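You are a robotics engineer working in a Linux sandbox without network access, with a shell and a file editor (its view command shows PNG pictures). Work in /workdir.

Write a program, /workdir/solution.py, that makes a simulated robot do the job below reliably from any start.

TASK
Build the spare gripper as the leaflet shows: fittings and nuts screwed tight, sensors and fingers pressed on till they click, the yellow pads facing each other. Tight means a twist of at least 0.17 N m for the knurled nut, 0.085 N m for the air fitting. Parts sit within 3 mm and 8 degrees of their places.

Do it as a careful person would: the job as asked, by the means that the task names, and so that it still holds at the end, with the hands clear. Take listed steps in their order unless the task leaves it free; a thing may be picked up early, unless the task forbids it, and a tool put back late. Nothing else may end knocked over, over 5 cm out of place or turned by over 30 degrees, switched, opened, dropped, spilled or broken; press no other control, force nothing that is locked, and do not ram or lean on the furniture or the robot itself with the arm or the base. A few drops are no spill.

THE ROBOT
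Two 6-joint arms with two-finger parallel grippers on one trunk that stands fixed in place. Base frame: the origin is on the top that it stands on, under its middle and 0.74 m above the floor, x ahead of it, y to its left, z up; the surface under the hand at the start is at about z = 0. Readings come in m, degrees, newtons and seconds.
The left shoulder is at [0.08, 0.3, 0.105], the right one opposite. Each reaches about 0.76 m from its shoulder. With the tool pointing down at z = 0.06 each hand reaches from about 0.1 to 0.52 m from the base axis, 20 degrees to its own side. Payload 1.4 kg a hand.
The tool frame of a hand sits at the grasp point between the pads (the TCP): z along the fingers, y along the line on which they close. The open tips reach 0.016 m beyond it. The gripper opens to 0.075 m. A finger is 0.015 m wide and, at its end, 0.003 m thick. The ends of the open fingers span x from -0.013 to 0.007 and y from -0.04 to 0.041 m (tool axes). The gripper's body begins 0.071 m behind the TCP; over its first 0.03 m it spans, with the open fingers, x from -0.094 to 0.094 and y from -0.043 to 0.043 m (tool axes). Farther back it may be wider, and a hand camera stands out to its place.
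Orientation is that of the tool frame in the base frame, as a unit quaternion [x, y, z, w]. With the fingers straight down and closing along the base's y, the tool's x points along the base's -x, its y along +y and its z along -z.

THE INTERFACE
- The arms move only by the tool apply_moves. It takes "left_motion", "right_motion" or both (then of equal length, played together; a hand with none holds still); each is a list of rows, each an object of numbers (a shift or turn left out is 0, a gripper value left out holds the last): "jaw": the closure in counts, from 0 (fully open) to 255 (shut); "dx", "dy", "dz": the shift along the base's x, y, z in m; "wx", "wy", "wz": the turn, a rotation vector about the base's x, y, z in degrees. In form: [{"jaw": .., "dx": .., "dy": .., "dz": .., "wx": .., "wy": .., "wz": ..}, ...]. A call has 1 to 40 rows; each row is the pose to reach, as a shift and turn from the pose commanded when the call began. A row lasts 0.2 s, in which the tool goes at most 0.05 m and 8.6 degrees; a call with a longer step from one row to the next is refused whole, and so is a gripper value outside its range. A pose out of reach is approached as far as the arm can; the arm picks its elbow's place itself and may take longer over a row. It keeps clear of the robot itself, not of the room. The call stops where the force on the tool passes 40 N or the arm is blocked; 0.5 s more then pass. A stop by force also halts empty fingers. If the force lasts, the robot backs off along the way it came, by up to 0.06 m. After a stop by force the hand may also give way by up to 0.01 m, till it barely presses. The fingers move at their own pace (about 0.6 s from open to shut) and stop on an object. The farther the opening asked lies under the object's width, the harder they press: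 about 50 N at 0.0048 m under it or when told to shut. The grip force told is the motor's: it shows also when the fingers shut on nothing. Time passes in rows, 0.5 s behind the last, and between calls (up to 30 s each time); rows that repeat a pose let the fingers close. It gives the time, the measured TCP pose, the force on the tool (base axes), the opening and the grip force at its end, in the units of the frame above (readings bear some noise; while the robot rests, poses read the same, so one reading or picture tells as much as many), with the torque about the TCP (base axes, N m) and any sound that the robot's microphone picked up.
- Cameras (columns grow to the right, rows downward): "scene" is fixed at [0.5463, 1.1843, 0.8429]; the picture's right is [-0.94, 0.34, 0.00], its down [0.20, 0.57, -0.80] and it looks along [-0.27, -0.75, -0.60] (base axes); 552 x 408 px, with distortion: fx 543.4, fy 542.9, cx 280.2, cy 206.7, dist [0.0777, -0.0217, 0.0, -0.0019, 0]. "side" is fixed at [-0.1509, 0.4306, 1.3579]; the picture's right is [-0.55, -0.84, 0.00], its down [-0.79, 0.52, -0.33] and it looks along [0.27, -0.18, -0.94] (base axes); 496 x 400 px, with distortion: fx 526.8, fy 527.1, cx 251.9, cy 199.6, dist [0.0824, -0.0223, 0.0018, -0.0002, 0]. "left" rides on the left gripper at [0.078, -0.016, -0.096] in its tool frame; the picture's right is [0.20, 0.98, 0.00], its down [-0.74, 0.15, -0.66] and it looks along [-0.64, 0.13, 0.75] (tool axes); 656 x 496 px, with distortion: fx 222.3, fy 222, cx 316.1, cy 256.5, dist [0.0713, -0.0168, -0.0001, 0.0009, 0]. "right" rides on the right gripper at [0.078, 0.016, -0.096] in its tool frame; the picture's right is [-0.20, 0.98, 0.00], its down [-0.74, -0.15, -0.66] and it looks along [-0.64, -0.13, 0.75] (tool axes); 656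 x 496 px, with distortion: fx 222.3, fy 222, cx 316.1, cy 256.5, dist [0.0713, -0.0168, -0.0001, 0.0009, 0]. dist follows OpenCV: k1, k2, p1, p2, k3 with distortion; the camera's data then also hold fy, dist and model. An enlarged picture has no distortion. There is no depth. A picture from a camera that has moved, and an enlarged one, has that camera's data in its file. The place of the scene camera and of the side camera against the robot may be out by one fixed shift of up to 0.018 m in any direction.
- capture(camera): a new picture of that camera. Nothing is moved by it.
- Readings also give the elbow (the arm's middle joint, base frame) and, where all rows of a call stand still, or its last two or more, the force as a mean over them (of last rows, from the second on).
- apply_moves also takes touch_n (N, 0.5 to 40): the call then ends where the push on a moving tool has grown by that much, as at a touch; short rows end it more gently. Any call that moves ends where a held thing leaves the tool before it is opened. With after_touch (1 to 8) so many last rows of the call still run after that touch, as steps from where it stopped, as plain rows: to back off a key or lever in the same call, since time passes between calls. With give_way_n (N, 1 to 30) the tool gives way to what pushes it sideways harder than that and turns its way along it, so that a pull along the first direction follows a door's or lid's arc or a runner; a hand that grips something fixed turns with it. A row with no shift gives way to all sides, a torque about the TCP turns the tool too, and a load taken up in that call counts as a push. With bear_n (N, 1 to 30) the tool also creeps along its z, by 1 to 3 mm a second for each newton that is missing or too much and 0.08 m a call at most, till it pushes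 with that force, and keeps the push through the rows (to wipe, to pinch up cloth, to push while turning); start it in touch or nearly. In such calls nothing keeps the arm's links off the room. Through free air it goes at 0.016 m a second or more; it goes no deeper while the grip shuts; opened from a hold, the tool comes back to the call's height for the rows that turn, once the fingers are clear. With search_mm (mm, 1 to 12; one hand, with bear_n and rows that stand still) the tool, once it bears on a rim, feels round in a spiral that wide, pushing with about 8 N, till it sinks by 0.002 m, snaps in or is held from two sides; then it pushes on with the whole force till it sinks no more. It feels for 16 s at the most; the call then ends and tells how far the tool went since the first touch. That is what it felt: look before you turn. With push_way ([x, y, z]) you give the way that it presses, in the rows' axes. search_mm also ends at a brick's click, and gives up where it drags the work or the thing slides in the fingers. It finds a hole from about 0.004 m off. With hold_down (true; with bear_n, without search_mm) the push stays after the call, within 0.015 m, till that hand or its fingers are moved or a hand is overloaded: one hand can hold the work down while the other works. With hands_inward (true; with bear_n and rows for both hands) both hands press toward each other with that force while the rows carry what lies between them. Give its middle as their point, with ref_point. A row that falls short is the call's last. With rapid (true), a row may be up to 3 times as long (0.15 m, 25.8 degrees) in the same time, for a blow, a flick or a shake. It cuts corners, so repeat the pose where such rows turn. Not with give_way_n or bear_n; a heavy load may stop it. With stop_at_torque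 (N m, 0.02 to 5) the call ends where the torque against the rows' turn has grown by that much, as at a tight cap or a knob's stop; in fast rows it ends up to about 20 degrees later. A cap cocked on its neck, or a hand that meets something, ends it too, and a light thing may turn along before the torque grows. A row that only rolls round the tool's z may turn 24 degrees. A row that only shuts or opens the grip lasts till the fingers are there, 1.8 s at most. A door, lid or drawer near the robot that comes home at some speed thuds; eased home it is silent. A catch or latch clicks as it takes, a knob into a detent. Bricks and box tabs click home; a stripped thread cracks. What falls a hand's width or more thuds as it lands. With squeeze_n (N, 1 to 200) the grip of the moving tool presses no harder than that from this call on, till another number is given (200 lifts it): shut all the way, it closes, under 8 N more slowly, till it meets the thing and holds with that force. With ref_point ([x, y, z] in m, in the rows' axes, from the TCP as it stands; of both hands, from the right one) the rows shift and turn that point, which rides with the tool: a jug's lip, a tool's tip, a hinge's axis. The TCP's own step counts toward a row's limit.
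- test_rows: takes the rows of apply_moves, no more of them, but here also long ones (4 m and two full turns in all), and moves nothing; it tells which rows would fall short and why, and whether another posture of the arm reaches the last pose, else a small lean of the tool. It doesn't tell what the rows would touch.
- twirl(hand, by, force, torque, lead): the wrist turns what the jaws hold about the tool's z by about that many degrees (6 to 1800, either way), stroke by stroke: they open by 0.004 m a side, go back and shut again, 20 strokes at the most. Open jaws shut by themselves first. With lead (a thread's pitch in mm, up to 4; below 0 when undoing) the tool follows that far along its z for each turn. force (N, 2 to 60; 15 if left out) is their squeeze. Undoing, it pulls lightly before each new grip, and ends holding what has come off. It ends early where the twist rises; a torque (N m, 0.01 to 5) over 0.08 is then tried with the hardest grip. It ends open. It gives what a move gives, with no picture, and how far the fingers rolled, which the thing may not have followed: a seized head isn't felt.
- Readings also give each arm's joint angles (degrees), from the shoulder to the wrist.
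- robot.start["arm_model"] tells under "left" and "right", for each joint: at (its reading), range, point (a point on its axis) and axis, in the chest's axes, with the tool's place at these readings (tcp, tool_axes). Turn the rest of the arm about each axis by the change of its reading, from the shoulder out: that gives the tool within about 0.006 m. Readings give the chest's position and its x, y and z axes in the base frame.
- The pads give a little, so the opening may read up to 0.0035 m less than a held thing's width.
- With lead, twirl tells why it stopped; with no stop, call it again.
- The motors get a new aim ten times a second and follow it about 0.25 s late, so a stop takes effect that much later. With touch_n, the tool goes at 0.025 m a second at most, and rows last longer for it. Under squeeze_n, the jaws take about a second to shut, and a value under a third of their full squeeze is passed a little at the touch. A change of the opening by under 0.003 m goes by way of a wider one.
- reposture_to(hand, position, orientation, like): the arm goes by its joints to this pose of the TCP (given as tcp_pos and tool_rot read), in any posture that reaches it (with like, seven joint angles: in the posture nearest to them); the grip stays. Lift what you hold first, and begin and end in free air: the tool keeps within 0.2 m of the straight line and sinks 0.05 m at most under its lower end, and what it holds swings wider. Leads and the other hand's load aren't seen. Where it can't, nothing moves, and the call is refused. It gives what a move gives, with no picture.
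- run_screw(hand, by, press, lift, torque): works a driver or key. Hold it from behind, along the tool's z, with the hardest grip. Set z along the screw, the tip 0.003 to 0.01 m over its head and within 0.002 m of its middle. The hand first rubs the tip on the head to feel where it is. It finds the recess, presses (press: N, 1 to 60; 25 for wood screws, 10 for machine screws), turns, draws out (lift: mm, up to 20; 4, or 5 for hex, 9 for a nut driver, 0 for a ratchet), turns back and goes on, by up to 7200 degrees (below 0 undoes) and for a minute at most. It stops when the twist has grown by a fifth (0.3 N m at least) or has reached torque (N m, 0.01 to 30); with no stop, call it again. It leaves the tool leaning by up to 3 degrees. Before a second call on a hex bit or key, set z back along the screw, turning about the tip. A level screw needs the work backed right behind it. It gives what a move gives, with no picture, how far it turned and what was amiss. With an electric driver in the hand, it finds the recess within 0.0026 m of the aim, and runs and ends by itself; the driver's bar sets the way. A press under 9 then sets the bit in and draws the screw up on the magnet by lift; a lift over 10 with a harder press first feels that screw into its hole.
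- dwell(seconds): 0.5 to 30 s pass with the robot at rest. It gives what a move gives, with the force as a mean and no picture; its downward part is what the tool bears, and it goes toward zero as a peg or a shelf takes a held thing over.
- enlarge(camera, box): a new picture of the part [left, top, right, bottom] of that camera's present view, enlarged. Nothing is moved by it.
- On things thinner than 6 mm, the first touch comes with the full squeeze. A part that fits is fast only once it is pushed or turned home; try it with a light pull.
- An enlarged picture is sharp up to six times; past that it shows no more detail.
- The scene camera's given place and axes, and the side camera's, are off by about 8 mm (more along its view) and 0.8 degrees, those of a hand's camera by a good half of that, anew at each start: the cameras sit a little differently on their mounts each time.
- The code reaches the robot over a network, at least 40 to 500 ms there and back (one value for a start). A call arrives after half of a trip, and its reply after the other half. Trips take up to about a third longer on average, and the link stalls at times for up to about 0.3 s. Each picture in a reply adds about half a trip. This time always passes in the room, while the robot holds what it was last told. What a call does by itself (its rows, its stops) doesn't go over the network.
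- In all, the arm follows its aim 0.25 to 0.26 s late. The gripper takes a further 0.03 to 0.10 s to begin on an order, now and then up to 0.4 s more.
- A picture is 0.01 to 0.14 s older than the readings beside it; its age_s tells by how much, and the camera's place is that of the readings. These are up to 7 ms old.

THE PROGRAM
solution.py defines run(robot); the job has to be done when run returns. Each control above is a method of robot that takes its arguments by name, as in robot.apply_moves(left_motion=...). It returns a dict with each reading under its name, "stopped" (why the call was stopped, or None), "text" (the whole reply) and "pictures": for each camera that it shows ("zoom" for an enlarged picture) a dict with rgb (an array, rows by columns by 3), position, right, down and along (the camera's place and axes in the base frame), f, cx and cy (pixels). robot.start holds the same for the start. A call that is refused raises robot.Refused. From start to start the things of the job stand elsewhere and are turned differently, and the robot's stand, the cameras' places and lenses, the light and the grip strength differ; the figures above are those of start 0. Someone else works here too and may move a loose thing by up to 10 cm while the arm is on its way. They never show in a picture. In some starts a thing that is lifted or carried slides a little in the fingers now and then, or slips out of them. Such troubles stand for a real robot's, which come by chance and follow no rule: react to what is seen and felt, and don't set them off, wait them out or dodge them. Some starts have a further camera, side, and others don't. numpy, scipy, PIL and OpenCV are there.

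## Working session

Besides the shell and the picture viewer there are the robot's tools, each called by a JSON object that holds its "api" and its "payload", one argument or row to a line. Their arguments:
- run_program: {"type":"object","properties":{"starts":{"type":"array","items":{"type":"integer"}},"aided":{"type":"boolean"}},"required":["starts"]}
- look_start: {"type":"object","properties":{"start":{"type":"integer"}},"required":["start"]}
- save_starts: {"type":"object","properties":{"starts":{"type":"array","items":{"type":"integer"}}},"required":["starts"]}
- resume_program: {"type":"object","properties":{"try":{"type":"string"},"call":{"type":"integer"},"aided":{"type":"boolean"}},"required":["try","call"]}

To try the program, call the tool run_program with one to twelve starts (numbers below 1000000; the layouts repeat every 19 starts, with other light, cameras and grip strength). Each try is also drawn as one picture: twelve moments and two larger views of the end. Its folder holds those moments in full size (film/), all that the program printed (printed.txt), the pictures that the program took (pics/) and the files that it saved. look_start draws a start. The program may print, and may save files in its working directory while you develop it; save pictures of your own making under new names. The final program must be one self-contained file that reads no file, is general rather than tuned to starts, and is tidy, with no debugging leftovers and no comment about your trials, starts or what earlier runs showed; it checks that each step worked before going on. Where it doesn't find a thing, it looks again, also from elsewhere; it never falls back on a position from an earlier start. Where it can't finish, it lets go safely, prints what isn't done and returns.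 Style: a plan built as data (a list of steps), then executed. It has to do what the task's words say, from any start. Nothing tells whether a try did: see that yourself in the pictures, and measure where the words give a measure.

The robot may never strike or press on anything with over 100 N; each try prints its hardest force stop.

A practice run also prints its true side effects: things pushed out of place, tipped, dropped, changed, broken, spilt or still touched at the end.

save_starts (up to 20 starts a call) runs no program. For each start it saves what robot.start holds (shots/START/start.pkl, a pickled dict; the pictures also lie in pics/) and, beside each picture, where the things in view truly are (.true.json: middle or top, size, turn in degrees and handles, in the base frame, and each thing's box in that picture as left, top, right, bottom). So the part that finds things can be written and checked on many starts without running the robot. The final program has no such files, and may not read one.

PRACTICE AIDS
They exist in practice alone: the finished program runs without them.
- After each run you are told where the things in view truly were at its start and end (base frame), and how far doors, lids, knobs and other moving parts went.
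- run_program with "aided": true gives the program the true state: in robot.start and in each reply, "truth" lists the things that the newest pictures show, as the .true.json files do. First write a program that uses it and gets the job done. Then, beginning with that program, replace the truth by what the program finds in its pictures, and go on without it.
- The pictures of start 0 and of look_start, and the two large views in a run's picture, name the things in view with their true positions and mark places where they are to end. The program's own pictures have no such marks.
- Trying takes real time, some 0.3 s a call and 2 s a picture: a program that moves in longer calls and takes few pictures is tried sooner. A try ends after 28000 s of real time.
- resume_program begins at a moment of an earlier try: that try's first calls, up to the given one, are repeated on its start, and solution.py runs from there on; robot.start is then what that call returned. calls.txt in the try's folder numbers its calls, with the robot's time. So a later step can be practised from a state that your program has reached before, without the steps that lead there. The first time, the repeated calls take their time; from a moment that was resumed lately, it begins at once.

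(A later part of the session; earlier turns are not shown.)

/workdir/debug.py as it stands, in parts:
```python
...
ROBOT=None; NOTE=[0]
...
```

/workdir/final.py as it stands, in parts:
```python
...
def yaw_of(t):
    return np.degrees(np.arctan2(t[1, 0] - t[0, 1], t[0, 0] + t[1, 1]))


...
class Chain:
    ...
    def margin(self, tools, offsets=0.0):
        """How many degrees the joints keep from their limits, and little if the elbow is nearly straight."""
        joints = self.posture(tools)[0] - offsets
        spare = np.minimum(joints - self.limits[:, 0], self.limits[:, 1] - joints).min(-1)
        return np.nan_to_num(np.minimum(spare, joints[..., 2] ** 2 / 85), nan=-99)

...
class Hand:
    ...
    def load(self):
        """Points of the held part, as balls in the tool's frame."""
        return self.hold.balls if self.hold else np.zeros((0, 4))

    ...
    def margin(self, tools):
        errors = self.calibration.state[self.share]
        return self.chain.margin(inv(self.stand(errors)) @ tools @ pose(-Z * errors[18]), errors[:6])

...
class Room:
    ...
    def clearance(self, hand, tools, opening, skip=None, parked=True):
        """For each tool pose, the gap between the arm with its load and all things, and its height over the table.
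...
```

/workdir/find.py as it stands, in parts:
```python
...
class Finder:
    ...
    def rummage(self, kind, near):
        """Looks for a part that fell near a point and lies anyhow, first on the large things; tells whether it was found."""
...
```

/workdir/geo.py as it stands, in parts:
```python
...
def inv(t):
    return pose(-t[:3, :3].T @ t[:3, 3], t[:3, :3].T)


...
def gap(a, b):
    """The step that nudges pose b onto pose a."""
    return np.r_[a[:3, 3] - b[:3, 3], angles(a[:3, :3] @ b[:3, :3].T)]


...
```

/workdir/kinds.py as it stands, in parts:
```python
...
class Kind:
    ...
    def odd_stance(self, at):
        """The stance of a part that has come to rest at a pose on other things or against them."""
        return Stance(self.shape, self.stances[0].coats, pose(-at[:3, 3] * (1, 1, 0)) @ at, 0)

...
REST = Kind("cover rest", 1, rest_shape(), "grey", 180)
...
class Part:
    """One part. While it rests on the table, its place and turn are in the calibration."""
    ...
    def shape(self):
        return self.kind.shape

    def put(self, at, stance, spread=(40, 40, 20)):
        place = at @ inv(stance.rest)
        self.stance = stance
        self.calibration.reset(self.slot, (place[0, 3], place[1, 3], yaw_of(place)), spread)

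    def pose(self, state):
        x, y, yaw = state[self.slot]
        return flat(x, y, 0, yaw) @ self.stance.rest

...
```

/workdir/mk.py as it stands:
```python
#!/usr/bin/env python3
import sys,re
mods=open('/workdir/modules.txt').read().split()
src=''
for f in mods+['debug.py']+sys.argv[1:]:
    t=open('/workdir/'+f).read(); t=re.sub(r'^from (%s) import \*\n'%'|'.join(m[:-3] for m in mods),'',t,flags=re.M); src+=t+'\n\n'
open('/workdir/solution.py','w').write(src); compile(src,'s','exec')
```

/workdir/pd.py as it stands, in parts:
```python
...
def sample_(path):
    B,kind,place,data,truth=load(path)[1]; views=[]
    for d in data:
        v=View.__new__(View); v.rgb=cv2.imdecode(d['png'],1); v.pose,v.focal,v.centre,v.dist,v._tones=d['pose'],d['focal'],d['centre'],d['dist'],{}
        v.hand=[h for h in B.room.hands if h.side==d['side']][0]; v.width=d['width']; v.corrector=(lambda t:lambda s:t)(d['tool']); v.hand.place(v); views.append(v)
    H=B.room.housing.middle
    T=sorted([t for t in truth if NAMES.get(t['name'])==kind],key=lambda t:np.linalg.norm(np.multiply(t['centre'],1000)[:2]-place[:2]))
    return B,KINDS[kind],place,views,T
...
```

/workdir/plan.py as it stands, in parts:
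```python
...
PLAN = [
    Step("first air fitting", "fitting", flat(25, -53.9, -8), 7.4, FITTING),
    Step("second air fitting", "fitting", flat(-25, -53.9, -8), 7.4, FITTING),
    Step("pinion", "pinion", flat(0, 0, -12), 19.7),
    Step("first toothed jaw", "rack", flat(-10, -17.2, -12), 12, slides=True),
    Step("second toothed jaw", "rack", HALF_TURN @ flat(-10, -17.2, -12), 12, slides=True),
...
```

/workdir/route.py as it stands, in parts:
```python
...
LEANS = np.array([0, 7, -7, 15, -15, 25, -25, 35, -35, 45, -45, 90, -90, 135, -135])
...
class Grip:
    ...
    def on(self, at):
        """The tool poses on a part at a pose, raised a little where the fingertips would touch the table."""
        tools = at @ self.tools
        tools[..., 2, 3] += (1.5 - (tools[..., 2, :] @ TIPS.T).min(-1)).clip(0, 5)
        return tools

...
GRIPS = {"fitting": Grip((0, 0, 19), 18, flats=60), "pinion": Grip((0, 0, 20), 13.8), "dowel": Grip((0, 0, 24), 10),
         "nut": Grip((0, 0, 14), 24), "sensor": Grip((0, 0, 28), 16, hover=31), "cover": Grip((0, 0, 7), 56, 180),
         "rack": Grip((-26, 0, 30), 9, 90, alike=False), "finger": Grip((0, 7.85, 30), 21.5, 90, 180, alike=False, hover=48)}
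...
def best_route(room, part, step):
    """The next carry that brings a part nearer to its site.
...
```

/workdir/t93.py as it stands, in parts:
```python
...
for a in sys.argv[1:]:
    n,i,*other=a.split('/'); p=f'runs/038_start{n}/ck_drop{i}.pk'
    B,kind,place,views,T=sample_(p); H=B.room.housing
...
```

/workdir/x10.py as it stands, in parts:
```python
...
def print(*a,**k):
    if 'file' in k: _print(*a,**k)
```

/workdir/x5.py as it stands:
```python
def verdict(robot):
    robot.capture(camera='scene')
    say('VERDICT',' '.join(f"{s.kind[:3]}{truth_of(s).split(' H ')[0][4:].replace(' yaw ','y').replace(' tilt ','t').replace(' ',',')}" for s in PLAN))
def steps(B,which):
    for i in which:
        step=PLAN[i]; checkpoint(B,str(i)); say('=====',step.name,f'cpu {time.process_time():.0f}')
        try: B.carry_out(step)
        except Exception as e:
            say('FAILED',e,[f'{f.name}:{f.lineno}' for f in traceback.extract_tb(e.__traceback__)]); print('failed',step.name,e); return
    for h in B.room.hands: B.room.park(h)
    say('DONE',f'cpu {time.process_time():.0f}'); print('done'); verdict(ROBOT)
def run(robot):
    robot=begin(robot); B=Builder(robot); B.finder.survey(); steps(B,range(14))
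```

```bash
cd /workdir && cat kinds.py plan.py && cat pd.py && ls runs/038*/ | head -80
```

```text
from sight import *


class Kind:
    """A kind of part: its looks, how many there are and how it may rest.

    period is the turn after which it looks the same (0: round); bases are the heights of its frame when upright;
    falls are the turns by which it can tip over.
    """

    def __init__(self, name, count, shape, coats, period, bases=(0.0,), falls=()):
        self.name, self.count, self.shape, self.period = name, count, shape, period
        self.middle = (shape.corners().min(0) + shape.corners().max(0)) / 2
        self.reach = np.linalg.norm(shape.corners() - self.middle, axis=1).max()
        self.stances = [Stance(shape, coats.split(), pose(Z * base), period if period > 60 else 0) for base in bases]
        for fall in falls:
            tipped = pose(rot=turn(fall)) @ pose(-self.middle)
            rest = pose(-Z * carry(tipped, shape.corners())[:, 2].min()) @ tipped
            self.stances.append(Stance(shape, coats.split(), rest, 0 if rest[2, 2] < -0.9 else 360))

    def odd_stance(self, at):
        """The stance of a part that has come to rest at a pose on other things or against them."""
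        return Stance(self.shape, self.stances[0].coats, pose(-at[:3, 3] * (1, 1, 0)) @ at, 0)

    def spins(self, stance):
        """The turns about its own axis by which a part may have been mistaken from afar."""
        return {60: (0, -20, 20), 360: (0, -25, 25, 180)}.get(self.period, (0,)) if stance.upright else (0,)

    def spin(self, at, like):
        """The turn about the part's own axis that changes nothing of its looks and brings a pose nearest to another."""
        angle = yaw_of(inv(at) @ like)
        return flat(0, 0, 0, angle - (wrap(angle, self.period) if self.period else 0))


KINDS = {kind.name: kind for kind in (
    Kind("housing", 1, housing_shape(), "grey", 360, [TOP]),
    Kind("cover", 1, cover_shape(), "orange", 180, [12.0, 0.0]),
    Kind("holder", 1, holder_shape(), "grey", 180),
    Kind("sensor", 2, sensor_shape(), "yellow", 0, falls=[90 * Y]),
    Kind("fitting", 2, fitting_shape(), "blue", 60, falls=[90 * X]),
    Kind("nut", 2, nut_shape(), "brass", 0, falls=[90 * Y, 180 * Y]),
    Kind("pinion", 1, pinion_shape(), "brass", 0, falls=[90 * Y, 180 * Y]),
    Kind("finger", 2, finger_shape(), "black yellow", 360, falls=[90 * Y, -90 * Y, -90 * X]),
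    Kind("rack", 2, rack_shape(), "steel", 360, falls=[90 * X, -90 * X]),
    Kind("dowel", 2, dowel_shape(), "steel", 0, falls=[90 * Y]))}
REST = Kind("cover rest", 1, rest_shape(), "grey", 180)


class Calibration:
    """Kalman filter over both arms' errors and the places of the parts.

    For each arm: joint offsets (6), the stand's shift and lean (6), the camera's seat (6) and the tool's length.
    """
    ARM = 19

    def __init__(self):
        self.state = np.tile(np.r_[0, 0.75, 0.1, 0, 0, 0, 2, 0, -4, 0, -0.9, 0, np.zeros(6), -2.5], 2)
        arm = np.r_[0.3, 0.35, 0.25, 2.3, 1.1, 2.5, 1.2, 2, 1.3, 0.2, 0.4, 0.2, 6, 6, 6, 0.5, 0.5, 0.5, 1.3]
        self.spread = np.diag(np.tile(arm, 2) ** 2)

    def add(self, count):
        """Room for so many more numbers; gives their indices."""
        self.state, self.spread = np.pad(self.state, (0, count)), np.pad(self.spread, (0, count))
        return np.arange(len(self.state) - count, len(self.state))

    def reset(self, indices, values, spread):
        self.state[indices] = values
        self.spread[indices, :] = self.spread[:, indices] = 0
        self.loosen(indices, spread)

    def loosen(self, indices, spread):
        self.spread[indices, indices] += np.asarray(spread, float) ** 2

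    def update(self, misfit, noise, indices, gate=np.inf):
        """Takes in a measurement unless it is too surprising; misfit(state) is how far a state is from explaining it."""
        state, nudges = self.state, 0.01 * np.eye(len(self.state))[indices]
        slopes = np.zeros((len(noise), len(state)))
        for _ in range(2):
            base = misfit(state)
            slopes[:, indices] = np.array([misfit(state + step) - base for step in nudges]).T / 0.01
            news = base + slopes @ (self.state - state)
            total = slopes @ self.spread @ slopes.T + noise
            gain = self.spread @ slopes.T @ np.linalg.inv(total)
            state = self.state - gain @ news
        if news @ np.linalg.solve(total, news) > gate:
            return False
        self.state, self.spread = state, self.spread - gain @ total @ gain.T
        return True


class Part:
    """One part. While it rests on the table, its place and turn are in the calibration."""

    def __init__(self, kind, calibration, worth=1.0):
        self.kind, self.calibration, self.worth = kind, calibration, worth
        self.slot, self.stance = calibration.add(3), None

    @property
    def shape(self):
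        return self.kind.shape

    def put(self, at, stance, spread=(40, 40, 20)):
        place = at @ inv(stance.rest)
        self.stance = stance
        self.calibration.reset(self.slot, (place[0, 3], place[1, 3], yaw_of(place)), spread)

    def pose(self, state):
        x, y, yaw = state[self.slot]
        return flat(x, y, 0, yaw) @ self.stance.rest

    @property
    def at(self):
        return self.pose(self.calibration.state)

    @property
    def middle(self):
        return carry(self.at, self.kind.middle)

    def learn(self, sighting, gate=30):
        """Takes a sighting of this part into the calibration; tells whether it fitted in."""
        view = sighting.view.hand.place(sighting.view)
        seen = view.pose @ sighting.relative
        relative = sighting.relative @ self.kind.spin(seen, self.at)
        ray, large = seen[:3, 3] - view.pose[:3, 3], self.stance.size > 100
        noise = 9 * sighting.noise + np.diag([0.6, 0.6, 0.45] + ([0.25, 0.25, 0.2] if large else [9, 9, 1])) ** 2
        noise[:3, :3] += np.outer(ray, ray) * (0.002 if large else 0.025) ** 2
        fitted = self.calibration.update(
            lambda state: gap(view.corrector(state) @ view.hand.mount(state) @ relative, self.pose(state)),
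            noise, np.r_[view.hand.share, self.slot], gate)
        view.hand.place(view)
        return fitted


def neighbours(kind, at, parts):
    """The other parts near a part at a pose, as screens that may hide something of it."""
    return [(part.shape, part.at, 0.5) for part in parts
            if 0 < np.linalg.norm(part.middle - carry(at, kind.middle)) < part.kind.reach + kind.reach + 30]


class Candidate:
    """A guess at a resting part, judged in every view that shows it."""

    def __init__(self, kind, stance, at, views, others):
        self.kind, self.stance, self.at, self.screens = kind, stance, at, neighbours(kind, at, others)
        self.sightings = []
        shown = [(view, *likeness(view, kind.shape, at, self.screens)) for view in views
                 if view.inside(view.project(self.middle), -40) and 0 < view.scale(self.middle) / view.focal[0] * 520 > 1]
        self.views = [view for view, _, seen in shown if seen > 0.3]
        self.worth = self.mean([(view, like, seen) for view, like, seen in shown if seen > 0.3])

    @property
    def middle(self):
        return carry(self.at, self.kind.middle)

    def mean(self, scores):
        """The mean of the views' scores; a view counts by its size, and for less if it disagrees."""
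        weights = [seen ** 2 * min(view.scale(self.middle), 2.0) * (0.5 + score) for view, score, seen in scores]
        return (np.dot(weights, [score for _, score, _ in scores]) + 0.06) / (sum(weights) + 0.2)

    def judge(self, slack=1.0):
        """Fits the edges in each view; slack widens the play that the cameras' poses are given."""
        tilt = slack * 0.5 if self.stance.upright else 4.0
        spread, self.sightings = (4 * slack, 4 * slack, 1.5 * slack, tilt, tilt, 10), []
        merit, step = lambda sighting: sighting.worth * sighting.seen, self.stance.step
        first = [seek(view, self.kind.shape, self.at, spread, 2 * step + 4, self.screens) for view in self.views]
        self.at = max(first, key=merit).at
        for own in first:
            shared = Sighting(own.view, self.kind.shape, self.at, spread, step, self.screens)
            near = np.abs(gap(own.at @ self.kind.spin(own.at, self.at), self.at)).max() < 7
            self.sightings.append(max(own, shared, key=merit) if near else shared)
        self.sightings.sort(key=merit, reverse=True)
        self.worth = self.mean([(s.view, s.worth, s.seen) for s in self.sightings])
        return self

    def prove(self, view):
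        """Judges the guess anew in one close view, more strictly if the part is to be lying."""
        sighting = seek(view, self.kind.shape, self.at, (4, 4, 2, 1, 1, 10), 12, self.screens, self.kind.spins(self.stance))
        self.at, self.sightings, self.worth = sighting.at, [sighting], sighting.proof + (0.15 if self.stance.upright else 0.07)
        return self

    def clashes(self, part):
        return part.kind is not REST and min(part.shape.distance(carry(inv(part.at), self.middle[None]))[0],
                                             self.kind.shape.distance(carry(inv(self.at), part.middle[None]))[0]) < 3


def spot(kind, stances, views, area, others, most, slack=1.0):
    """The likeliest candidates for a kind of part where none of the other parts is, the best first."""
    spots = []
    for stance in stances:
        vague = stance.size < 15 or stance.upright and stance.size < 100
        for score, poses in stance.sweep(views, area, others, 4 * kind.count + 12 * vague):
            guesses = sorted((Candidate(kind, stance, at, views, others) for at in poses), key=lambda c: -c.worth)
            if guesses[0].worth > 0.2 and not any(map(guesses[0].clashes, others)):
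                spots.append((score + guesses[0].worth, [c for c in guesses[:2] if c.views and c.worth > 0.8 * guesses[0].worth]))
    spots.sort(key=lambda pair: -pair[0])
    return sorted((c.judge(slack) for _, guesses in spots[:most] for c in guesses), key=lambda c: -c.worth)
from route import *


class Thread(NamedTuple):
    length: float
    pitch: float
    twist: float  # N m at which it is tight


class Step(NamedTuple):
    name: str
    kind: str
    site: np.ndarray  # the part's pose in the housing
    entry: float  # how far above its site the part first meets the assembly
    thread: Thread = None
    click: bool = False
    slides: bool = False  # whether it stays free to slide along the housing

    @property
    def rest(self):
        """How far above its site the part gets without being screwed or pressed."""
        return self.thread.length if self.thread else 4.0 * self.click

    @property
    def play(self):
        """How much wider than the part the fingers open at its site."""
        return 12 if self.thread else 9


FITTING, NUT = Thread(4.0, 1.337, 0.085), Thread(6.0, 1.0, 0.17)
HALF_TURN = flat(0, 0, 0, 180)
PLAN = [
    Step("first air fitting", "fitting", flat(25, -53.9, -8), 7.4, FITTING),
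    Step("second air fitting", "fitting", flat(-25, -53.9, -8), 7.4, FITTING),
    Step("pinion", "pinion", flat(0, 0, -12), 19.7),
    Step("first toothed jaw", "rack", flat(-10, -17.2, -12), 12, slides=True),
    Step("second toothed jaw", "rack", HALF_TURN @ flat(-10, -17.2, -12), 12, slides=True),
    Step("first dowel pin", "dowel", flat(71.15, -18, -12), 12.3),
    Step("second dowel pin", "dowel", flat(-71.15, 18, -12), 12.3),
    Step("cover", "cover", flat(0, 0, 0), 24),
    Step("first knurled nut", "nut", flat(71.2, 14.1, 8), 14, NUT),
    Step("second knurled nut", "nut", flat(-71.2, -14.1, 8), 14, NUT),
    Step("first sensor", "sensor", flat(25, 52.2, -18), 18.1, click=True),
    Step("second sensor", "sensor", flat(-25, 52.2, -18), 18.1, click=True),
    Step("first finger", "finger", flat(-35.1, -7.9, 10), 14, click=True, slides=True),
    Step("second finger", "finger", HALF_TURN @ flat(-35.1, -7.9, 10), 14, click=True, slides=True),
]
# perched dataset
from off import *
import off
def sample_(path):
    B,kind,place,data,truth=load(path)[1]; views=[]
    for d in data:
        v=View.__new__(View); v.rgb=cv2.imdecode(d['png'],1); v.pose,v.focal,v.centre,v.dist,v._tones=d['pose'],d['focal'],d['centre'],d['dist'],{}
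        v.hand=[h for h in B.room.hands if h.side==d['side']][0]; v.width=d['width']; v.corrector=(lambda t:lambda s:t)(d['tool']); v.hand.place(v); views.append(v)
    H=B.room.housing.middle
    T=sorted([t for t in truth if NAMES.get(t['name'])==kind],key=lambda t:np.linalg.norm(np.multiply(t['centre'],1000)[:2]-place[:2]))
    return B,KINDS[kind],place,views,T
ALL=sorted(glob.glob('runs/038_*/ck_drop*.pk'),key=os.path.getmtime)
def tile(views,centre,size,draws=(),px=260):
    out=[]
    for v in views:
        im=v.rgb.copy()
        for shape,at,col in draws:
            e=Edges(v,shape,at,2,v.screens)
            for p in e.pixels: cv2.circle(im,tuple(int(x) for x in p),1,col,-1)
        c=v.project(centre); h=size/2*abs(v.scale(centre)); M=np.array([[-px/2/h,0,px/2+c[0]*px/2/h],[0,-px/2/h,px/2+c[1]*px/2/h]])
        out.append(cv2.warpAffine(im,M,(px,px),flags=cv2.INTER_AREA))
    while len(out)<6: out.append(np.zeros((px,px,3),np.uint8))
    return np.hstack(out)
runs/038_start328/:
calls.txt
ck_drop4.pk
ck_drop5.pk
ck_drop7.pk
film
film.png
log.txt
n0003_claws.pkl
n0005_claws.pkl
n0022_claws.pkl
n0024_claws.pkl
n0040_inspect.pkl
n0043_inspect.pkl
n0046_inspect.pkl
n0049_see.pkl
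n0052_see.pkl
n0056_held.pkl
n0058_held.pkl
n0058_housing.pkl
n0063_held.pkl
n0063_housing.pkl
n0067_held.pkl
n0067_housing.pkl
n0078_check.pkl
n0078_housing.pkl
n0080_see.pkl
n0084_see.pkl
n0088_held.pkl
n0090_held.pkl
n0090_housing.pkl
n0095_held.pkl
n0095_housing.pkl
n0105_held.pkl
n0105_housing.pkl
n0114_check.pkl
n0114_housing.pkl
n0117_check.pkl
n0117_housing.pkl
n0119_see.pkl
n0123_see.pkl
n0127_held.pkl
n0147_over35.pkl
n0147_over36.pkl
n0147_over37.pkl
n0147_over38.pkl
n0147_over39.pkl
n0147_over40.pkl
n0150_see.pkl
n0153_see.pkl
n0158_held.pkl
n0176_over44.pkl
n0176_over45.pkl
n0176_over46.pkl
n0176_over47.pkl
n0176_over48.pkl
n0176_over49.pkl
n0179_see.pkl
n0182_see.pkl
n0187_held.pkl
n0207_over53.pkl
n0207_over54.pkl
n0207_over55.pkl
n0207_over56.pkl
n0207_over57.pkl
n0207_over58.pkl
pics
printed.txt
solution.py

runs/038_start329/:
calls.txt
ck_drop4.pk
ck_drop5.pk
ck_drop7.pk
film
film.png
log.txt
n0003_claws.pkl
n0005_claws.pkl
```

```bash
cd /workdir && cat > t94.py <<'E'
import sys,time,pickle,os
from pd import *
QUIET[0]=False
for a in sys.argv[1:]:
    n,i,*other=a.split('/'); p=f'runs/038_start{n}/ck_drop{i}.pk'
    B,kind,place,views,T=sample_(p); H=B.room.housing
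    F=B.finder; F.overlook=lambda area,count: views; F.missing.append(kind); ROBOT.truths=[T]
    B.room.parts=[q for q in B.room.parts if q.kind is not REST]
    F.large=lambda:[]; c=f'cache_{n}_{i}.npy'
    if not os.path.exists(c):
        if F.rummage(kind,H.middle): np.save(c,B.room.parts[-1].at)
        else: continue
    else:
        at=np.load(c); part=Part(kind,B.room.calibration); part.put(at,kind.odd_stance(at)); B.room.parts.append(part)
    part=B.room.parts[-1]; step=PLAN[int(i)]; room=B.room
    print(a,'in housing frame',gap(inv(H.at)@part.at,pose()).round(1),'H',H.at[:3,3].round(),round(yaw_of(H.at)))
    tools=GRIPS[kind.name].on(part.at)
    for hand in room.hands:
        for l in range(tools.shape[0]):
            for y in range(min(tools.shape[1],4)):
                t=tools[l,y][None]; m=min(hand.margin(t)[0],hand.margin(pose(Z*10)@t)[0]); sl=np.degrees(np.arccos(-t[0,2,2]))
                if m>0.5 and sl<55:
                    cl,h=room.clearance(hand,t,GRIPS[kind.name].opening,part); print('  ',hand.side,LEANS[l],y,'margin %.1f slant %.0f jaw %.2f clear %.1f h %.1f'%(m,sl,t[0,2,1],cl[0],h[0]))
    r=best_route(B.room,part,step); print('  route',r.cost,r.stance is not None)
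E
./mk.py x5.py; OMP_NUM_THREADS=1 python3 t94.py 333/7 338/7 > /tmp/a.txt 2>&1 & OMP_NUM_THREADS=1 python3 t94.py 332/13 >/tmp/b.txt 2>&1; wait; cat /tmp/a.txt /tmp/b.txt; cat shapes.py
```

```text
rummage cover (248, 296) -> [281.74 313.76  54.04] 27 1.34 true [0.3 0.2] yaw 177.0 tilt 26
found cover 2 [281.74 313.76  54.04] 178 1.34 true [0.3 0.2] yaw 177.0 tilt 26
333/7 in housing frame [  25.6   24.1   12.5    3.4  -38.7 -157. ] H [249. 299.  38.] -21
   left 0 1 margin 13.1 slant 27 jaw -0.46 clear -4.0 h 34.1
   left 7 1 margin 18.9 slant 28 jaw -0.46 clear -4.2 h 33.9
   left -7 1 margin 7.3 slant 29 jaw -0.46 clear -4.3 h 33.8
   left 15 1 margin 25.8 slant 30 jaw -0.46 clear -4.7 h 33.4
   left -15 1 margin 0.9 slant 32 jaw -0.46 clear -4.6 h 33.5
   left 25 1 margin 34.6 slant 35 jaw -0.46 clear -9.1 h 32.9
   left 35 1 margin 35.6 slant 42 jaw -0.46 clear -26.5 h 32.5
   left 45 1 margin 26.4 slant 49 jaw -0.46 clear -33.0 h 32.3
  route inf False
rummage cover (358, 3) -> [340.79  47.67  51.86] 22 1.31 true [0.2 0.3] yaw 78.0 tilt 24
found cover 2 [340.79  47.67  51.86] -102 1.31 true [0.2 0.3] yaw 78.0 tilt 24
338/7 in housing frame [  33.    31.4   10.1    3.8  -31.1 -163.1] H [356.   4.  38.] 64
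   left 0 0 margin 45.0 slant 22 jaw 0.37 clear -0.1 h 35.5
   left 7 0 margin 50.5 slant 23 jaw 0.37 clear -0.0 h 35.0
   left -7 0 margin 38.9 slant 23 jaw 0.37 clear -0.1 h 35.1
   left -7 1 margin 1.5 slant 23 jaw -0.37 clear -0.3 h 35.1
   left 15 0 margin 56.3 slant 26 jaw 0.37 clear 0.0 h 34.4
   left -15 0 margin 31.3 slant 26 jaw 0.37 clear -0.1 h 34.8
   left -15 1 margin 5.5 slant 26 jaw -0.37 clear -0.2 h 34.8
   left 25 0 margin 52.1 slant 33 jaw 0.37 clear 0.2 h 33.9
   left -25 0 margin 20.6 slant 33 jaw 0.37 clear -0.1 h 34.5
   left -25 1 margin 9.8 slant 33 jaw -0.37 clear 0.1 h 34.5
   left 35 0 margin 46.9 slant 40 jaw 0.37 clear 0.4 h 33.5
   left -35 0 margin 8.5 slant 40 jaw 0.37 clear -0.8 h 34.3
   left -35 1 margin 13.3 slant 40 jaw -0.37 clear 0.4 h 34.3
   left 45 0 margin 42.6 slant 49 jaw 0.37 clear 0.1 h 33.4
   left -45 1 margin 16.2 slant 49 jaw -0.37 clear 0.2 h 23.6
   right 0 1 margin 15.9 slant 22 jaw -0.37 clear -0.4 h 35.5
   right 7 1 margin 28.1 slant 23 jaw -0.37 clear -0.5 h 35.0
   right -7 1 margin 1.1 slant 23 jaw -0.37 clear -0.3 h 35.1
   right 15 1 margin 40.8 slant 26 jaw -0.37 clear -0.6 h 34.4
   right 25 1 margin 55.6 slant 33 jaw -0.37 clear -0.5 h 33.9
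   right 35 1 margin 63.4 slant 40 jaw -0.37 clear -0.4 h 33.6
   right 45 1 margin 52.9 slant 49 jaw -0.37 clear -0.2 h 33.4
  route inf False
rummage finger (362, 106) -> [345.77 121.61  67.18] 88 1.19 true [ 2.2 -2.6] yaw 37.0 tilt 89
found finger 4 [345.77 121.61  67.18] 67 1.19 true [ 2.2 -2.6] yaw 37.0 tilt 89
332/13 in housing frame [ 11.6   2.   28.1 -76.6 -87.  118.3] H [364. 106.  38.] -93
   left -45 3 margin 40.7 slant 51 jaw -0.52 clear -3.2 h 42.8
  route inf False
from vis import *

TOP = 38.0  # height of the housing's top face; the housing's frame lies in that face


def housing_shape():
    s = Shape(2.0).block(-85, 85, -33.9, 33.9, -27.4, -12, "b")
    s.loop([(-85, -33.9, 0), (85, -33.9, 0), (85, 33.9, 0), (-85, 33.9, 0)])
    s.block(-41.9, 41.9, -68.9, -33.9, -27.4, 0.2, "tsb")
    s.paint("slate").block(-39.9, 39.9, 33.9, 64, -27.4, 0.1, "tsb").paint("grey")
    for k in (1, -1):
        s.block(k * 58.2, k * 85, -33.9, 33.9, -12, 0).block(-58.2, 58.2, k * 25.2, k * 33.9, -12, 0)
        s.block(k * 15, k * 58.2, -9.5, 9.5, -12, -0.4).block(k * 38.35, k * 58.2, -k * 9.5, -k * 25.2, -12, -0.4, "t")
        s.line((k * 58.2, -33.9, 0), (k * 58.2, 33.9, 0)).line((-58.2, k * 25.2, 0), (58.2, k * 25.2, 0))
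        s.line((k * 15, -9.5, -0.4), (k * 15, 9.5, -0.4)).line((k * 15, k * 9.5, -0.4), (k * 58.2, k * 9.5, -0.4))
        s.line((k * 85, 33.9, 0), (k * 85, 33.9, -27.4)).line((k * 85, -33.9, 0), (k * 85, -33.9, -27.4))
        s.ring(5.3, 0, k * 71.15, -k * 18).ring(6.55, 0.2, k * 25, -53.9).ring(6.4, 0.1, k * 25, 52.2)
        s.barrel(2.7, 0, 21.35, k * 71.2, k * 14.1, "st")
    return s.barrel(2.95, -12, 7)


def cover_shape():
    s = Shape(2.0).paint("orange").block(-85, 85, -27.9, 27.9, 0, 8, "tsb").ring(7.8, 8)
    for k in (1, -1):
        s.ring(5.7, 8, k * 71.2, -k * 18).ring(3.6, 8, k * 71.2, k * 14.1)
        s.loop([(k * x, k * y, 8) for x, y in ((18.1, 10.7), (54.2, 10.7), (54.2, 24), (18.1, 24))])
    return s


def fitting_shape():
    s = Shape(0.7).paint("blue").barrel(7.97, 32.3, 36, edges="st").ring(3.96, 36).paint("chrome")
    s.barrel(6.3, 1.3, 8, edges="sb").barrel(8.27, 24.2, 32.3, edges="st")
    corners = [(10.4 * np.cos(a), 10.4 * np.sin(a)) for a in np.arange(6) * np.pi / 3]
    for z in (8, 24.2):
        s.loop([(x, y, z) for x, y in corners])
    for x, y in corners:
        s.line((x, y, 8), (x, y, 24.2))
    return s.solid([(x, y, z) for x, y in corners for z in (8, 24.2)])


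def pinion_shape():
    return Shape(0.7).paint("brass").barrel(6.9, 12, 26, edges="st").ring(3.3, 26).barrel(10.1, 0, 12, edges="sb")


def rack_shape():
    s = Shape(1.0).paint("steel").block(-38, 38, -7.2, 7.2, 0, 11.5, "tsb").block(-32.8, -19.2, -5.3, 5.3, 11.5, 21.5, "st")
    return s.block(-30.5, -21.5, -4.5, 4.5, 21.5, 35, "st").block(-29, -23, -3, 3, 35, 36, "t")


def dowel_shape():
    return Shape(0.6).paint("steel").barrel(5, 1.2, 26.7, edges="stb").ring(3.7, 28).barrel(3.7, 0, 28, edges="")


def nut_shape():
    return Shape(0.7).paint("brass").barrel(12.1, 6.3, 17.8, edges="stb").ring(3.4, 18).barrel(7.5, 0, 6.3, edges="sb")


def sensor_shape():
    s = Shape(0.7).paint("yellow").barrel(7.95, 17.6, 38, edges="sb").ring(6.5, 40.3).paint("chrome")
    return s.barrel(5.95, 0.5, 17.6, edges="sb").barrel(4.6, 38, 47, edges="st").ring(3.6, 47)


def finger_shape():
    s = Shape(1.2).paint("yellow").block(7.8, 10.4, -1.95, 17.6, 40, 67, "tsb")
    s.paint("black").block(-10.15, 7.8, -18.5, 18.5, 0, 20.8, "tsb")
    root = [(-10.15, -2.9, 20.8), (7.8, -2.9, 20.8), (7.8, 18.6, 20.8), (-10.15, 18.6, 20.8)]
    tip = [(-2.7, -2.9, 68), (7.8, -2.9, 68), (7.8, 18.6, 68), (-2.7, 18.6, 68)]
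    for a, b in zip(root, tip):
        s.line(a, b)
    waist = list(0.6 * np.array(root) + 0.4 * np.array(tip))
    return s.loop(tip).solid(root + waist).solid(waist + tip)


def holder_shape():
    s = Shape(2.0).block(-66, 66, -42, 42, 0, 26, "tsb")
    for x in (-48, 0, 48):
        s.ring(6.5, 26, x, -24).ring(6.5, 26, x, 24)
    return s


def rest_shape():
    return Shape().block(-65, -55, -34, 34, 0, 12).block(55, 65, -34, 34, 0, 12)


def mast_shape():
    return Shape().barrel(49, 0, 31).barrel(40, 31, 88).barrel(19, 88, 900)


@lru_cache
def claw_shape(width):
    """The robot's own two fingers at an opening, in the tool's frame."""
    s = Shape(1.0)
    for k in (1, -1):
        def at(*corners):
            return [(x, k * (width / 2 + y), z) for x, y, z in corners]
        s.line(*at((6.5, 3.0, 11.1), (6.5, 7.4, -13.5))).line(*at((6.5, 7.4, -13.5), (6.5, 20.5, -45)))
        s.line(*at((6.5, -0.3, 11.1), (6.5, 2.7, -45))).line(*at((-6.1, -0.3, 12.75), (-43.2, 1.5, -30)))
        s.line(*at((6.7, -0.3, 12.8), (6.7, 3.0, 12.8)))
        s.solid(at((6.5, -0.3, 12.8), (6.5, 3, 12.8), (4, -0.3, 15), (-4, -0.3, 15), (-4, 3, 15),
                   (6.5, 7.4, -13.5), (6.5, 1, -13.5), (-29, 0.8, -13.5), (-29, 7.4, -13.5)))
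        s.solid(at((6.5, 7.4, -13.5), (6.5, 1, -13.5), (-29, 0.8, -13.5), (-29, 7.4, -13.5),
                   (6.5, 3, -52), (6.5, 23.5, -52), (-62, 2.5, -52), (-62, 23.5, -52)))
    return s.block(-94, 7, -50, 50, -100, -64)
```

```bash
cd /workdir && cat hand.py arm.py geo.py
```

```text
from kinds import *
from arm import *

OPEN = 75.0
WIDE = (108, 0, 548, 333)  # the part of a hand camera's picture that overlooks the table
CAMERA = {side: pose((78, -16 * k, -96.2), squared(np.array(
    [[0.203 * k, -0.7386, -0.6428], [0.9792, 0.1536 * k, 0.1324 * k], [0.001 * k, -0.6563, 0.7545]])))
    for side, k in (("left", 1), ("right", -1))}


class Trouble(Exception):
    """A step that didn't work."""


class Hopeless(Trouble):
    """Trouble against which no further try helps."""


class Blocked(Trouble):
    """An arm can't go the way that was chosen."""


class Lost(Trouble):
    """A part isn't where it was."""

    def __init__(self, part):
        super().__init__(f"the {part.kind.name} isn't where it was")
        self.part, self.place = part, part.middle


class Dropped(Trouble):
    """A part has left the fingers."""

    def __init__(self, part, place):
        super().__init__(f"the {part.kind.name} has left the fingers")
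        self.part, self.place = part, place


class Hand:
    """One arm with its gripper and camera. Poses are true ones (mm) unless they are called read."""

    def __init__(self, robot, side, calibration):
        self.robot, self.side, self.calibration = robot, side, calibration
        self.sign = 1 if side == "left" else -1
        self.share = np.arange(Calibration.ARM) + (0 if side == "left" else Calibration.ARM)
        self.heard, self.hold = "", None
        self.take(robot.start)
        self.chain = Chain(robot.start["arm_model"][side], np.array(robot.start["chest position"]), self.read)
        self.home = self.chain.slopes(upright(self.chain.foot + (339, 0, 112), 0))[:3, 3:]
        self.lens, self.seat = View(robot.start["pictures"][side]), CAMERA[side]
        self.aim, self.table = self.read, None
        self.parking = upright((225, 320 * self.sign, 165), 5 * self.sign, 5)

    def take(self, reply):
        value = lambda name: np.array(reply[f"{self.side}_{name}"], float)
        self.read = pose(value("tcp_pos") * 1000, Rotation.from_quat(value("tool_rot")).as_matrix())
        self.force, self.torque = value("wrist_force"), value("torque")  # debug
        self.squeeze = float(value("gripper_force"))  # debug
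        self.width = float(value("grip_width")) * 1000
        self.stopped, self.short = reply["stopped"], "out of reach" in reply["text"]
        self.reply = reply  # debug
        self.listen(reply)

    def listen(self, reply):
        self.heard += "".join(line for line in reply["text"].splitlines() if line.startswith("heard"))

    @property
    def load(self):
        """Points of the held part, as balls in the tool's frame."""
        return self.hold.balls if self.hold else np.zeros((0, 4))

    def stand(self, errors):
        foot = pose(self.chain.foot)
        return nudge(foot, errors[6:12] - np.r_[self.home @ errors[3:6], 0, 0, 0]) @ inv(foot)

    def corrector(self, read):
        """A function that gives the true tool pose for a state of the calibration."""
        slopes = self.chain.slopes(read)

        def true_tool(state):
            errors = state[self.share]
            return self.stand(errors) @ nudge(read, slopes @ errors[:6]) @ pose(Z * errors[18])
        return true_tool

    def margin(self, tools):
        errors = self.calibration.state[self.share]
        return self.chain.margin(inv(self.stand(errors)) @ tools @ pose(-Z * errors[18]), errors[:6])

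    def lifted(self, tool, by):
        """The pose so much higher, leaning outwards as far as the arm needs to get there."""
        across = self.chain.posture(tool)[2][1]
        tools = np.array([nudge(tool, np.r_[Z * by, -lean * across]) for lean in range(0, 46, 3)])
        return tools[np.argmax(np.minimum(self.margin(tools), 2))]

    def true(self, read):
        return self.corrector(read)(self.calibration.state)

    def reading(self, goal):
        """The read pose at which the tool truly is at goal."""
        read = goal
        for _ in range(3):
            read = nudge(read, gap(goal, self.true(read)))
        return read

    @property
    def tool(self):
        return self.true(self.read)

    def mount(self, state=None):
        return nudge(self.seat, (self.calibration.state if state is None else state)[self.share][12:18])

    def play(self, reads, opening=None, **options):
        """Goes through read poses, in rows and calls no longer than the robot takes."""
        path, longest = [self.aim], np.array([48, 8.3]) * (3 if options.get("rapid") else 1)
        for read in reads:
            start, step = path[-1], gap(read, path[-1])
            count = int((np.linalg.norm(step.reshape(2, 3), axis=1) / longest).max()) + 1
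            path += [nudge(start, step * (i + 1) / count) for i in range(count)]
        jaw = {} if opening is None else {"jaw": int(round(255 * (1 - np.clip(opening / OPEN, 0, 1))))}
        for first in range(1, len(path), 40):
            steps = [gap(read, path[first - 1]) / (1000, 1000, 1000, 1, 1, 1) for read in path[first:first + 40]]
            rows = [dict(zip(("dx", "dy", "dz", "wx", "wy", "wz"), map(float, step)), **jaw) for step in steps]
            try:
                self.take(self.robot.apply_moves(**{f"{self.side}_motion": rows}, **options))
            except self.robot.Refused as refusal:
                raise Blocked(f"a move was refused: {refusal}") from refusal
            self.aim = self.read if self.stopped or self.short or "bear_n" in options else path[first + len(rows) - 1]
            if self.stopped or self.short: say("STOP", self.side, extra(self.reply)[:200])
            if opening:
                self.hold = None
            if self.hold and self.width < self.hold.grip.width - 6.5:
                part, self.hold = self.hold.part, None
                raise Dropped(part, self.tool[:3, 3])
            if self.stopped:
                return

    def shift(self, step, pace=25.0, rest=0, **options):
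        """Moves the commanded pose by a step (mm, degrees) along a straight line."""
        step = np.r_[step, np.zeros(6 - len(step))]
        count = int(max(np.linalg.norm(step[:3]) / pace, np.linalg.norm(step[3:]) / 8) + 0.999) or 1
        self.play([nudge(self.aim, step * min(i + 1, count) / count) for i in range(count + rest)], **options)

    def line(self, goal, **options):
        self.shift(gap(self.reading(goal), self.aim), **options)

    def allow(self, share):
        """Takes a share of the tool's present lag behind its command as lasting, so that later moves make up for it."""
        self.aim = nudge(self.aim, share * gap(self.read, self.aim))

    def settle(self, goal, within=0.6, tries=5, point=np.zeros(3), tilt=0.5):
        """Corrects the command till a point of the tool has got to where goal puts it, in spite of the friction."""
        worst, stuck = np.inf, 0
        for left in range(tries, -1, -1):
            error = gap(goal @ pose(point), self.tool @ pose(point))
            before, worst = worst, np.abs(error * (1, 1, 0.6, 0.6, 0.6, 0.6)).max()
            stuck += worst > max(6, before - 1)
            if stuck > 2 or worst > 6 and not left:
                say("stuck", error, left, self.force)
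                raise Blocked(f"the {self.side} hand doesn't get to its place")
            if not left or np.linalg.norm(error * (1, 1, 0.4, tilt, tilt, tilt)) < within:
                break
            self.shift(0.8 * gap(goal, self.tool) * min(8 / worst, 1))
        self.allow(0.5)
        return error

    def dipped(self, tool, depth):
        """A pose lowered by the shoulder alone."""
        way = self.chain.slopes(tool)[:, 1]
        return nudge(tool, way * depth / -way[2])

    def dip(self, depth, pace=3.0, **options):
        """Lowers the tool by the shoulder alone: the other joints stick, so it keeps to its line."""
        count = int(abs(depth) / pace + 0.999)
        self.play([self.dipped(self.aim, depth * min(i + 1, count) / count) for i in range(count + 1)], **options)

    def swing(self, stations, **options):
        """Goes through read poses along the arm's natural way."""
        self.allow(0.2)
        reads = [self.aim]
        for station in stations:
            reads += self.chain.sweep(reads[-1], station) + [station]
        self.play(reads[1:], **options)
        if self.stopped:
            raise Blocked(f"the {self.side} arm was stopped on its way: {self.stopped}")

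    def grip(self, opening, **options):
        self.play([self.aim], opening=opening, **options)

    def look(self, point=None, size=None, box=WIDE):
        """An enlarged picture, of size mm around a point if one is given, with the camera's true pose."""
        if point is not None:
            self.lens.pose = self.tool @ self.mount()
            half = np.clip(size / 2 * self.lens.scale(np.asarray(point)), 41.5, 247) * np.array([1.31, 1])
            middle = np.clip(self.lens.project(point), half, self.lens.rgb.shape[1::-1] - half)
            box = np.r_[middle - half, middle + half]
        reply = self.robot.enlarge(camera=self.side, box=[int(v) for v in box])
        self.listen(reply)
        view = View(reply["pictures"]["zoom"])
        view.corrector = self.corrector(view.pose @ inv(self.seat))
        view.hand, view.width = self, self.width
        return self.place(view)

    def place(self, view):
        """Gives a view the camera's pose as it is known now."""
        view.tool = view.corrector(self.calibration.state)
        view.pose = view.tool @ self.mount()
        view.screens = [(claw_shape(round(view.width)), view.tool, 0.6)]
        return view

    def find_camera(self):
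        """Learns where the camera sits from the fingers that it sees."""
        for opening in (OPEN, 20.0):
            self.grip(opening)
            view = self.look(carry(self.tool, (0, 0, -8)), 45 + opening * 0.55)
            view.pose, claws = self.mount(), claw_shape(opening)
            starts = [pose(view.pose[:3, :3] @ (a, b, 0)) for a in range(-12, 13, 3) for b in range(-12, 13, 3)]
            blur = view.scale(np.zeros(3)) * 1.5
            starts.sort(key=lambda at: -Edges(view, claws, at, 2 * blur, blur=2.0).support(at, blur).mean())
            at, match, certainty = max((fit(view, claws, at, (8, 8, 8, 0.3, 0.3, 0.3), 3) for at in starts[:5]),
                                       key=lambda result: result[1])
            note("claws", view, claws, at, match)
            if match > 0.5:
                noise = np.linalg.inv(certainty) * 4 + np.diag([0.25, 0.25, 0.25, 0.3, 0.3, 0.3]) ** 2
                self.calibration.update(lambda state: gap(view.pose @ inv(self.mount(state)), at), noise, self.share)
        self.grip(OPEN)
from geo import *

DOWN = np.diag([-1.0, 1.0, -1.0])
JOINTS = [0, 1, 3, 4, 5, 6]


def upright(place, yaw, lean=0.0):
    """A tool pose that points down, turned by yaw and leaning about the line on which the fingers close."""
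    return pose(place, turn(Z * yaw) @ turn(-Y * lean) @ DOWN)


def dot(a, b):
    return (a * b).sum(-1, keepdims=True)


class Chain:
    """An arm's kinematics: a turning foot, three joints in one upright plane, a side joint and a roll."""

    def __init__(self, model, chest, tool):
        points = (np.array(model["point"])[JOINTS] + chest) * 1000
        wrist = points[5] + tool[:3, 2] * ((points[4] - points[5]) @ tool[:3, 2])
        self.foot, self.wrist = points[0] * (1, 1, 0), carry(inv(tool), wrist) * (1, 0, 1)
        self.shoulder = np.linalg.norm((points[1] - points[0])[:2]), points[1, 2]
        self.upper, self.fore, self.drop = np.linalg.norm(np.diff([*points[1:4], wrist], axis=0), axis=1)
        joints, _, axes = self.posture(tool)
        signs = np.sign(dot(axes, np.array(model["axis"])[JOINTS]))
        self.limits = np.sort(joints[:, None] + signs * (np.array(model["range"]) - np.c_[model["at"]])[JOINTS])
        self.limits[0] = np.clip(self.limits[0], -125, 125)

    def posture(self, tools):
        """The joints' angles, points and axes for tool poses; the angles are nan out of reach."""
        wrist, back = tools[..., :3, 3] + tools[..., :3, :3] @ self.wrist, -tools[..., :3, 2]
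        bearing = np.arctan2(wrist[..., 1:2] - self.foot[1], wrist[..., :1] - self.foot[0])
        out, across = X * np.cos(bearing) + Y * np.sin(bearing), Y * np.cos(bearing) - X * np.sin(bearing)
        pitch = np.arctan2(dot(back, out), back[..., 2:])
        ahead, up = out * np.cos(pitch) - Z * np.sin(pitch), out * np.sin(pitch) + Z * np.cos(pitch)
        shoulder, knuckle = self.foot + out * self.shoulder[0] + Z * self.shoulder[1], wrist + self.drop * up
        span = np.linalg.norm(knuckle - shoulder, axis=-1, keepdims=True)
        cosine = (self.upper ** 2 + span ** 2 - self.fore ** 2) / (2 * self.upper * span)
        upper = np.arctan2(dot(knuckle - shoulder, out), (knuckle - shoulder)[..., 2:]) - np.arccos(cosine.clip(-1, 1))
        elbow = shoulder + self.upper * (out * np.sin(upper) + Z * np.cos(upper))
        fore = np.where(cosine < 1, np.arctan2(dot(knuckle - elbow, out), (knuckle - elbow)[..., 2:]), np.nan)
        roll = np.arctan2(dot(ahead, -tools[..., :3, 1]), dot(ahead, -tools[..., :3, 0]))
        joints = np.concatenate([bearing, upper, fore - upper, pitch - fore, np.arcsin(dot(back, -across).clip(-1, 1)), roll], -1)
        points = np.stack([0 * out + self.foot, shoulder, elbow, knuckle, wrist, wrist], -2)
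        return np.degrees(joints), points, np.stack([0 * out + Z, across, across, across, ahead, back], -2)

    def margin(self, tools, offsets=0.0):
        """How many degrees the joints keep from their limits, and little if the elbow is nearly straight."""
        joints = self.posture(tools)[0] - offsets
        spare = np.minimum(joints - self.limits[:, 0], self.limits[:, 1] - joints).min(-1)
        return np.nan_to_num(np.minimum(spare, joints[..., 2] ** 2 / 85), nan=-99)

    def slopes(self, tool):
        """The tool's step (mm, degrees) for one degree of each joint."""
        _, points, axes = self.posture(tool)
        return np.r_[np.radians(np.cross(axes, tool[:3, 3] - points)).T, axes.T]

    def polar(self, tool):
        """A tool pose as the wrist's bearing and radius, the tool's height, and its pitch, side turn and roll."""
        joints, points, axes = self.posture(tool)
        pitch = np.degrees(np.arctan2(-axes[4, 2], np.cross(axes[4], axes[1])[2]))
        return np.r_[joints[0], np.linalg.norm((points[5] - self.foot)[:2]), tool[2, 3], pitch, joints[4:]]

    def tool(self, polar):
        bearing, radius, height, pitch, side, roll = polar
        rot = turn(Z * bearing) @ turn(Y * pitch) @ turn(X * side) @ turn(Z * roll) @ DOWN
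        place = self.foot + turn(Z * bearing) @ X * radius - rot @ self.wrist
        return pose((place[0], place[1], height), rot)

    def sweep(self, start, end, pace=1.0):
        """Tool poses along the arm's natural way between two, at pace 1 as the rows of a move."""
        a, b = self.polar(start), self.polar(end)
        fine = [self.tool(a + (b - a) * share) for share in np.linspace(0, 1, 5)]
        steps = np.array([gap(after, before) for before, after in zip(fine, fine[1:])])
        count = int(4 * np.linalg.norm((steps / (36, 36, 36, 7.5, 7.5, 7.5)).reshape(-1, 3), axis=1).max() / pace) + 1
        return [self.tool(a + (b - a) * (i + 1) / count) for i in range(count)]
from collections import namedtuple
from contextlib import suppress
from functools import cached_property, lru_cache
from operator import attrgetter
from typing import NamedTuple

import cv2
import numpy as np
from scipy.spatial import ConvexHull
from scipy.spatial.transform import Rotation

X, Y, Z = np.eye(3)


def unit(v):
    return np.asarray(v, float) / max(np.linalg.norm(v), 1e-12)


def turn(vector):
    """Rotation matrix of a rotation vector in degrees."""
    return cv2.Rodrigues(np.radians(np.asarray(vector, float)))[0]


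def angles(rot):
    """Rotation vector in degrees of a rotation matrix."""
    return np.degrees(Rotation.from_matrix(rot[:3, :3]).as_rotvec())


def pose(place=(0, 0, 0), rot=np.eye(3)):
    out = np.eye(4)
    out[:3, :3], out[:3, 3] = rot, place
    return out


def flat(x, y, z=0.0, yaw=0.0):
    return pose((x, y, z), turn(Z * yaw))


def inv(t):
    return pose(-t[:3, :3].T @ t[:3, 3], t[:3, :3].T)


def carry(t, points):
    return np.asarray(points, float) @ t[:3, :3].T + t[:3, 3]


def nudge(t, step):
    """The pose shifted by step[:3] and turned about its own origin by step[3:], in outer axes."""
    return pose(t[:3, 3] + step[:3], turn(step[3:]) @ t[:3, :3])


def gap(a, b):
    """The step that nudges pose b onto pose a."""
    return np.r_[a[:3, 3] - b[:3, 3], angles(a[:3, :3] @ b[:3, :3].T)]


def wrap(angle, period=360):
    return (angle + period / 2) % period - period / 2


def yaw_of(t):
    return np.degrees(np.arctan2(t[1, 0] - t[0, 1], t[0, 0] + t[1, 1]))


def squared(matrix):
    u, _, vt = np.linalg.svd(matrix)
    return u @ vt


def near(tools, tool, distance, angle):
    """Which tool poses are within a distance and an angle of one."""
    cosine = (np.einsum("...ij,ij", tools[..., :3, :3], tool[:3, :3]) - 1) / 2
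    return (np.linalg.norm(tools[..., :3, 3] - tool[:3, 3], axis=-1) < distance) & (cosine > np.cos(np.radians(angle)))
```

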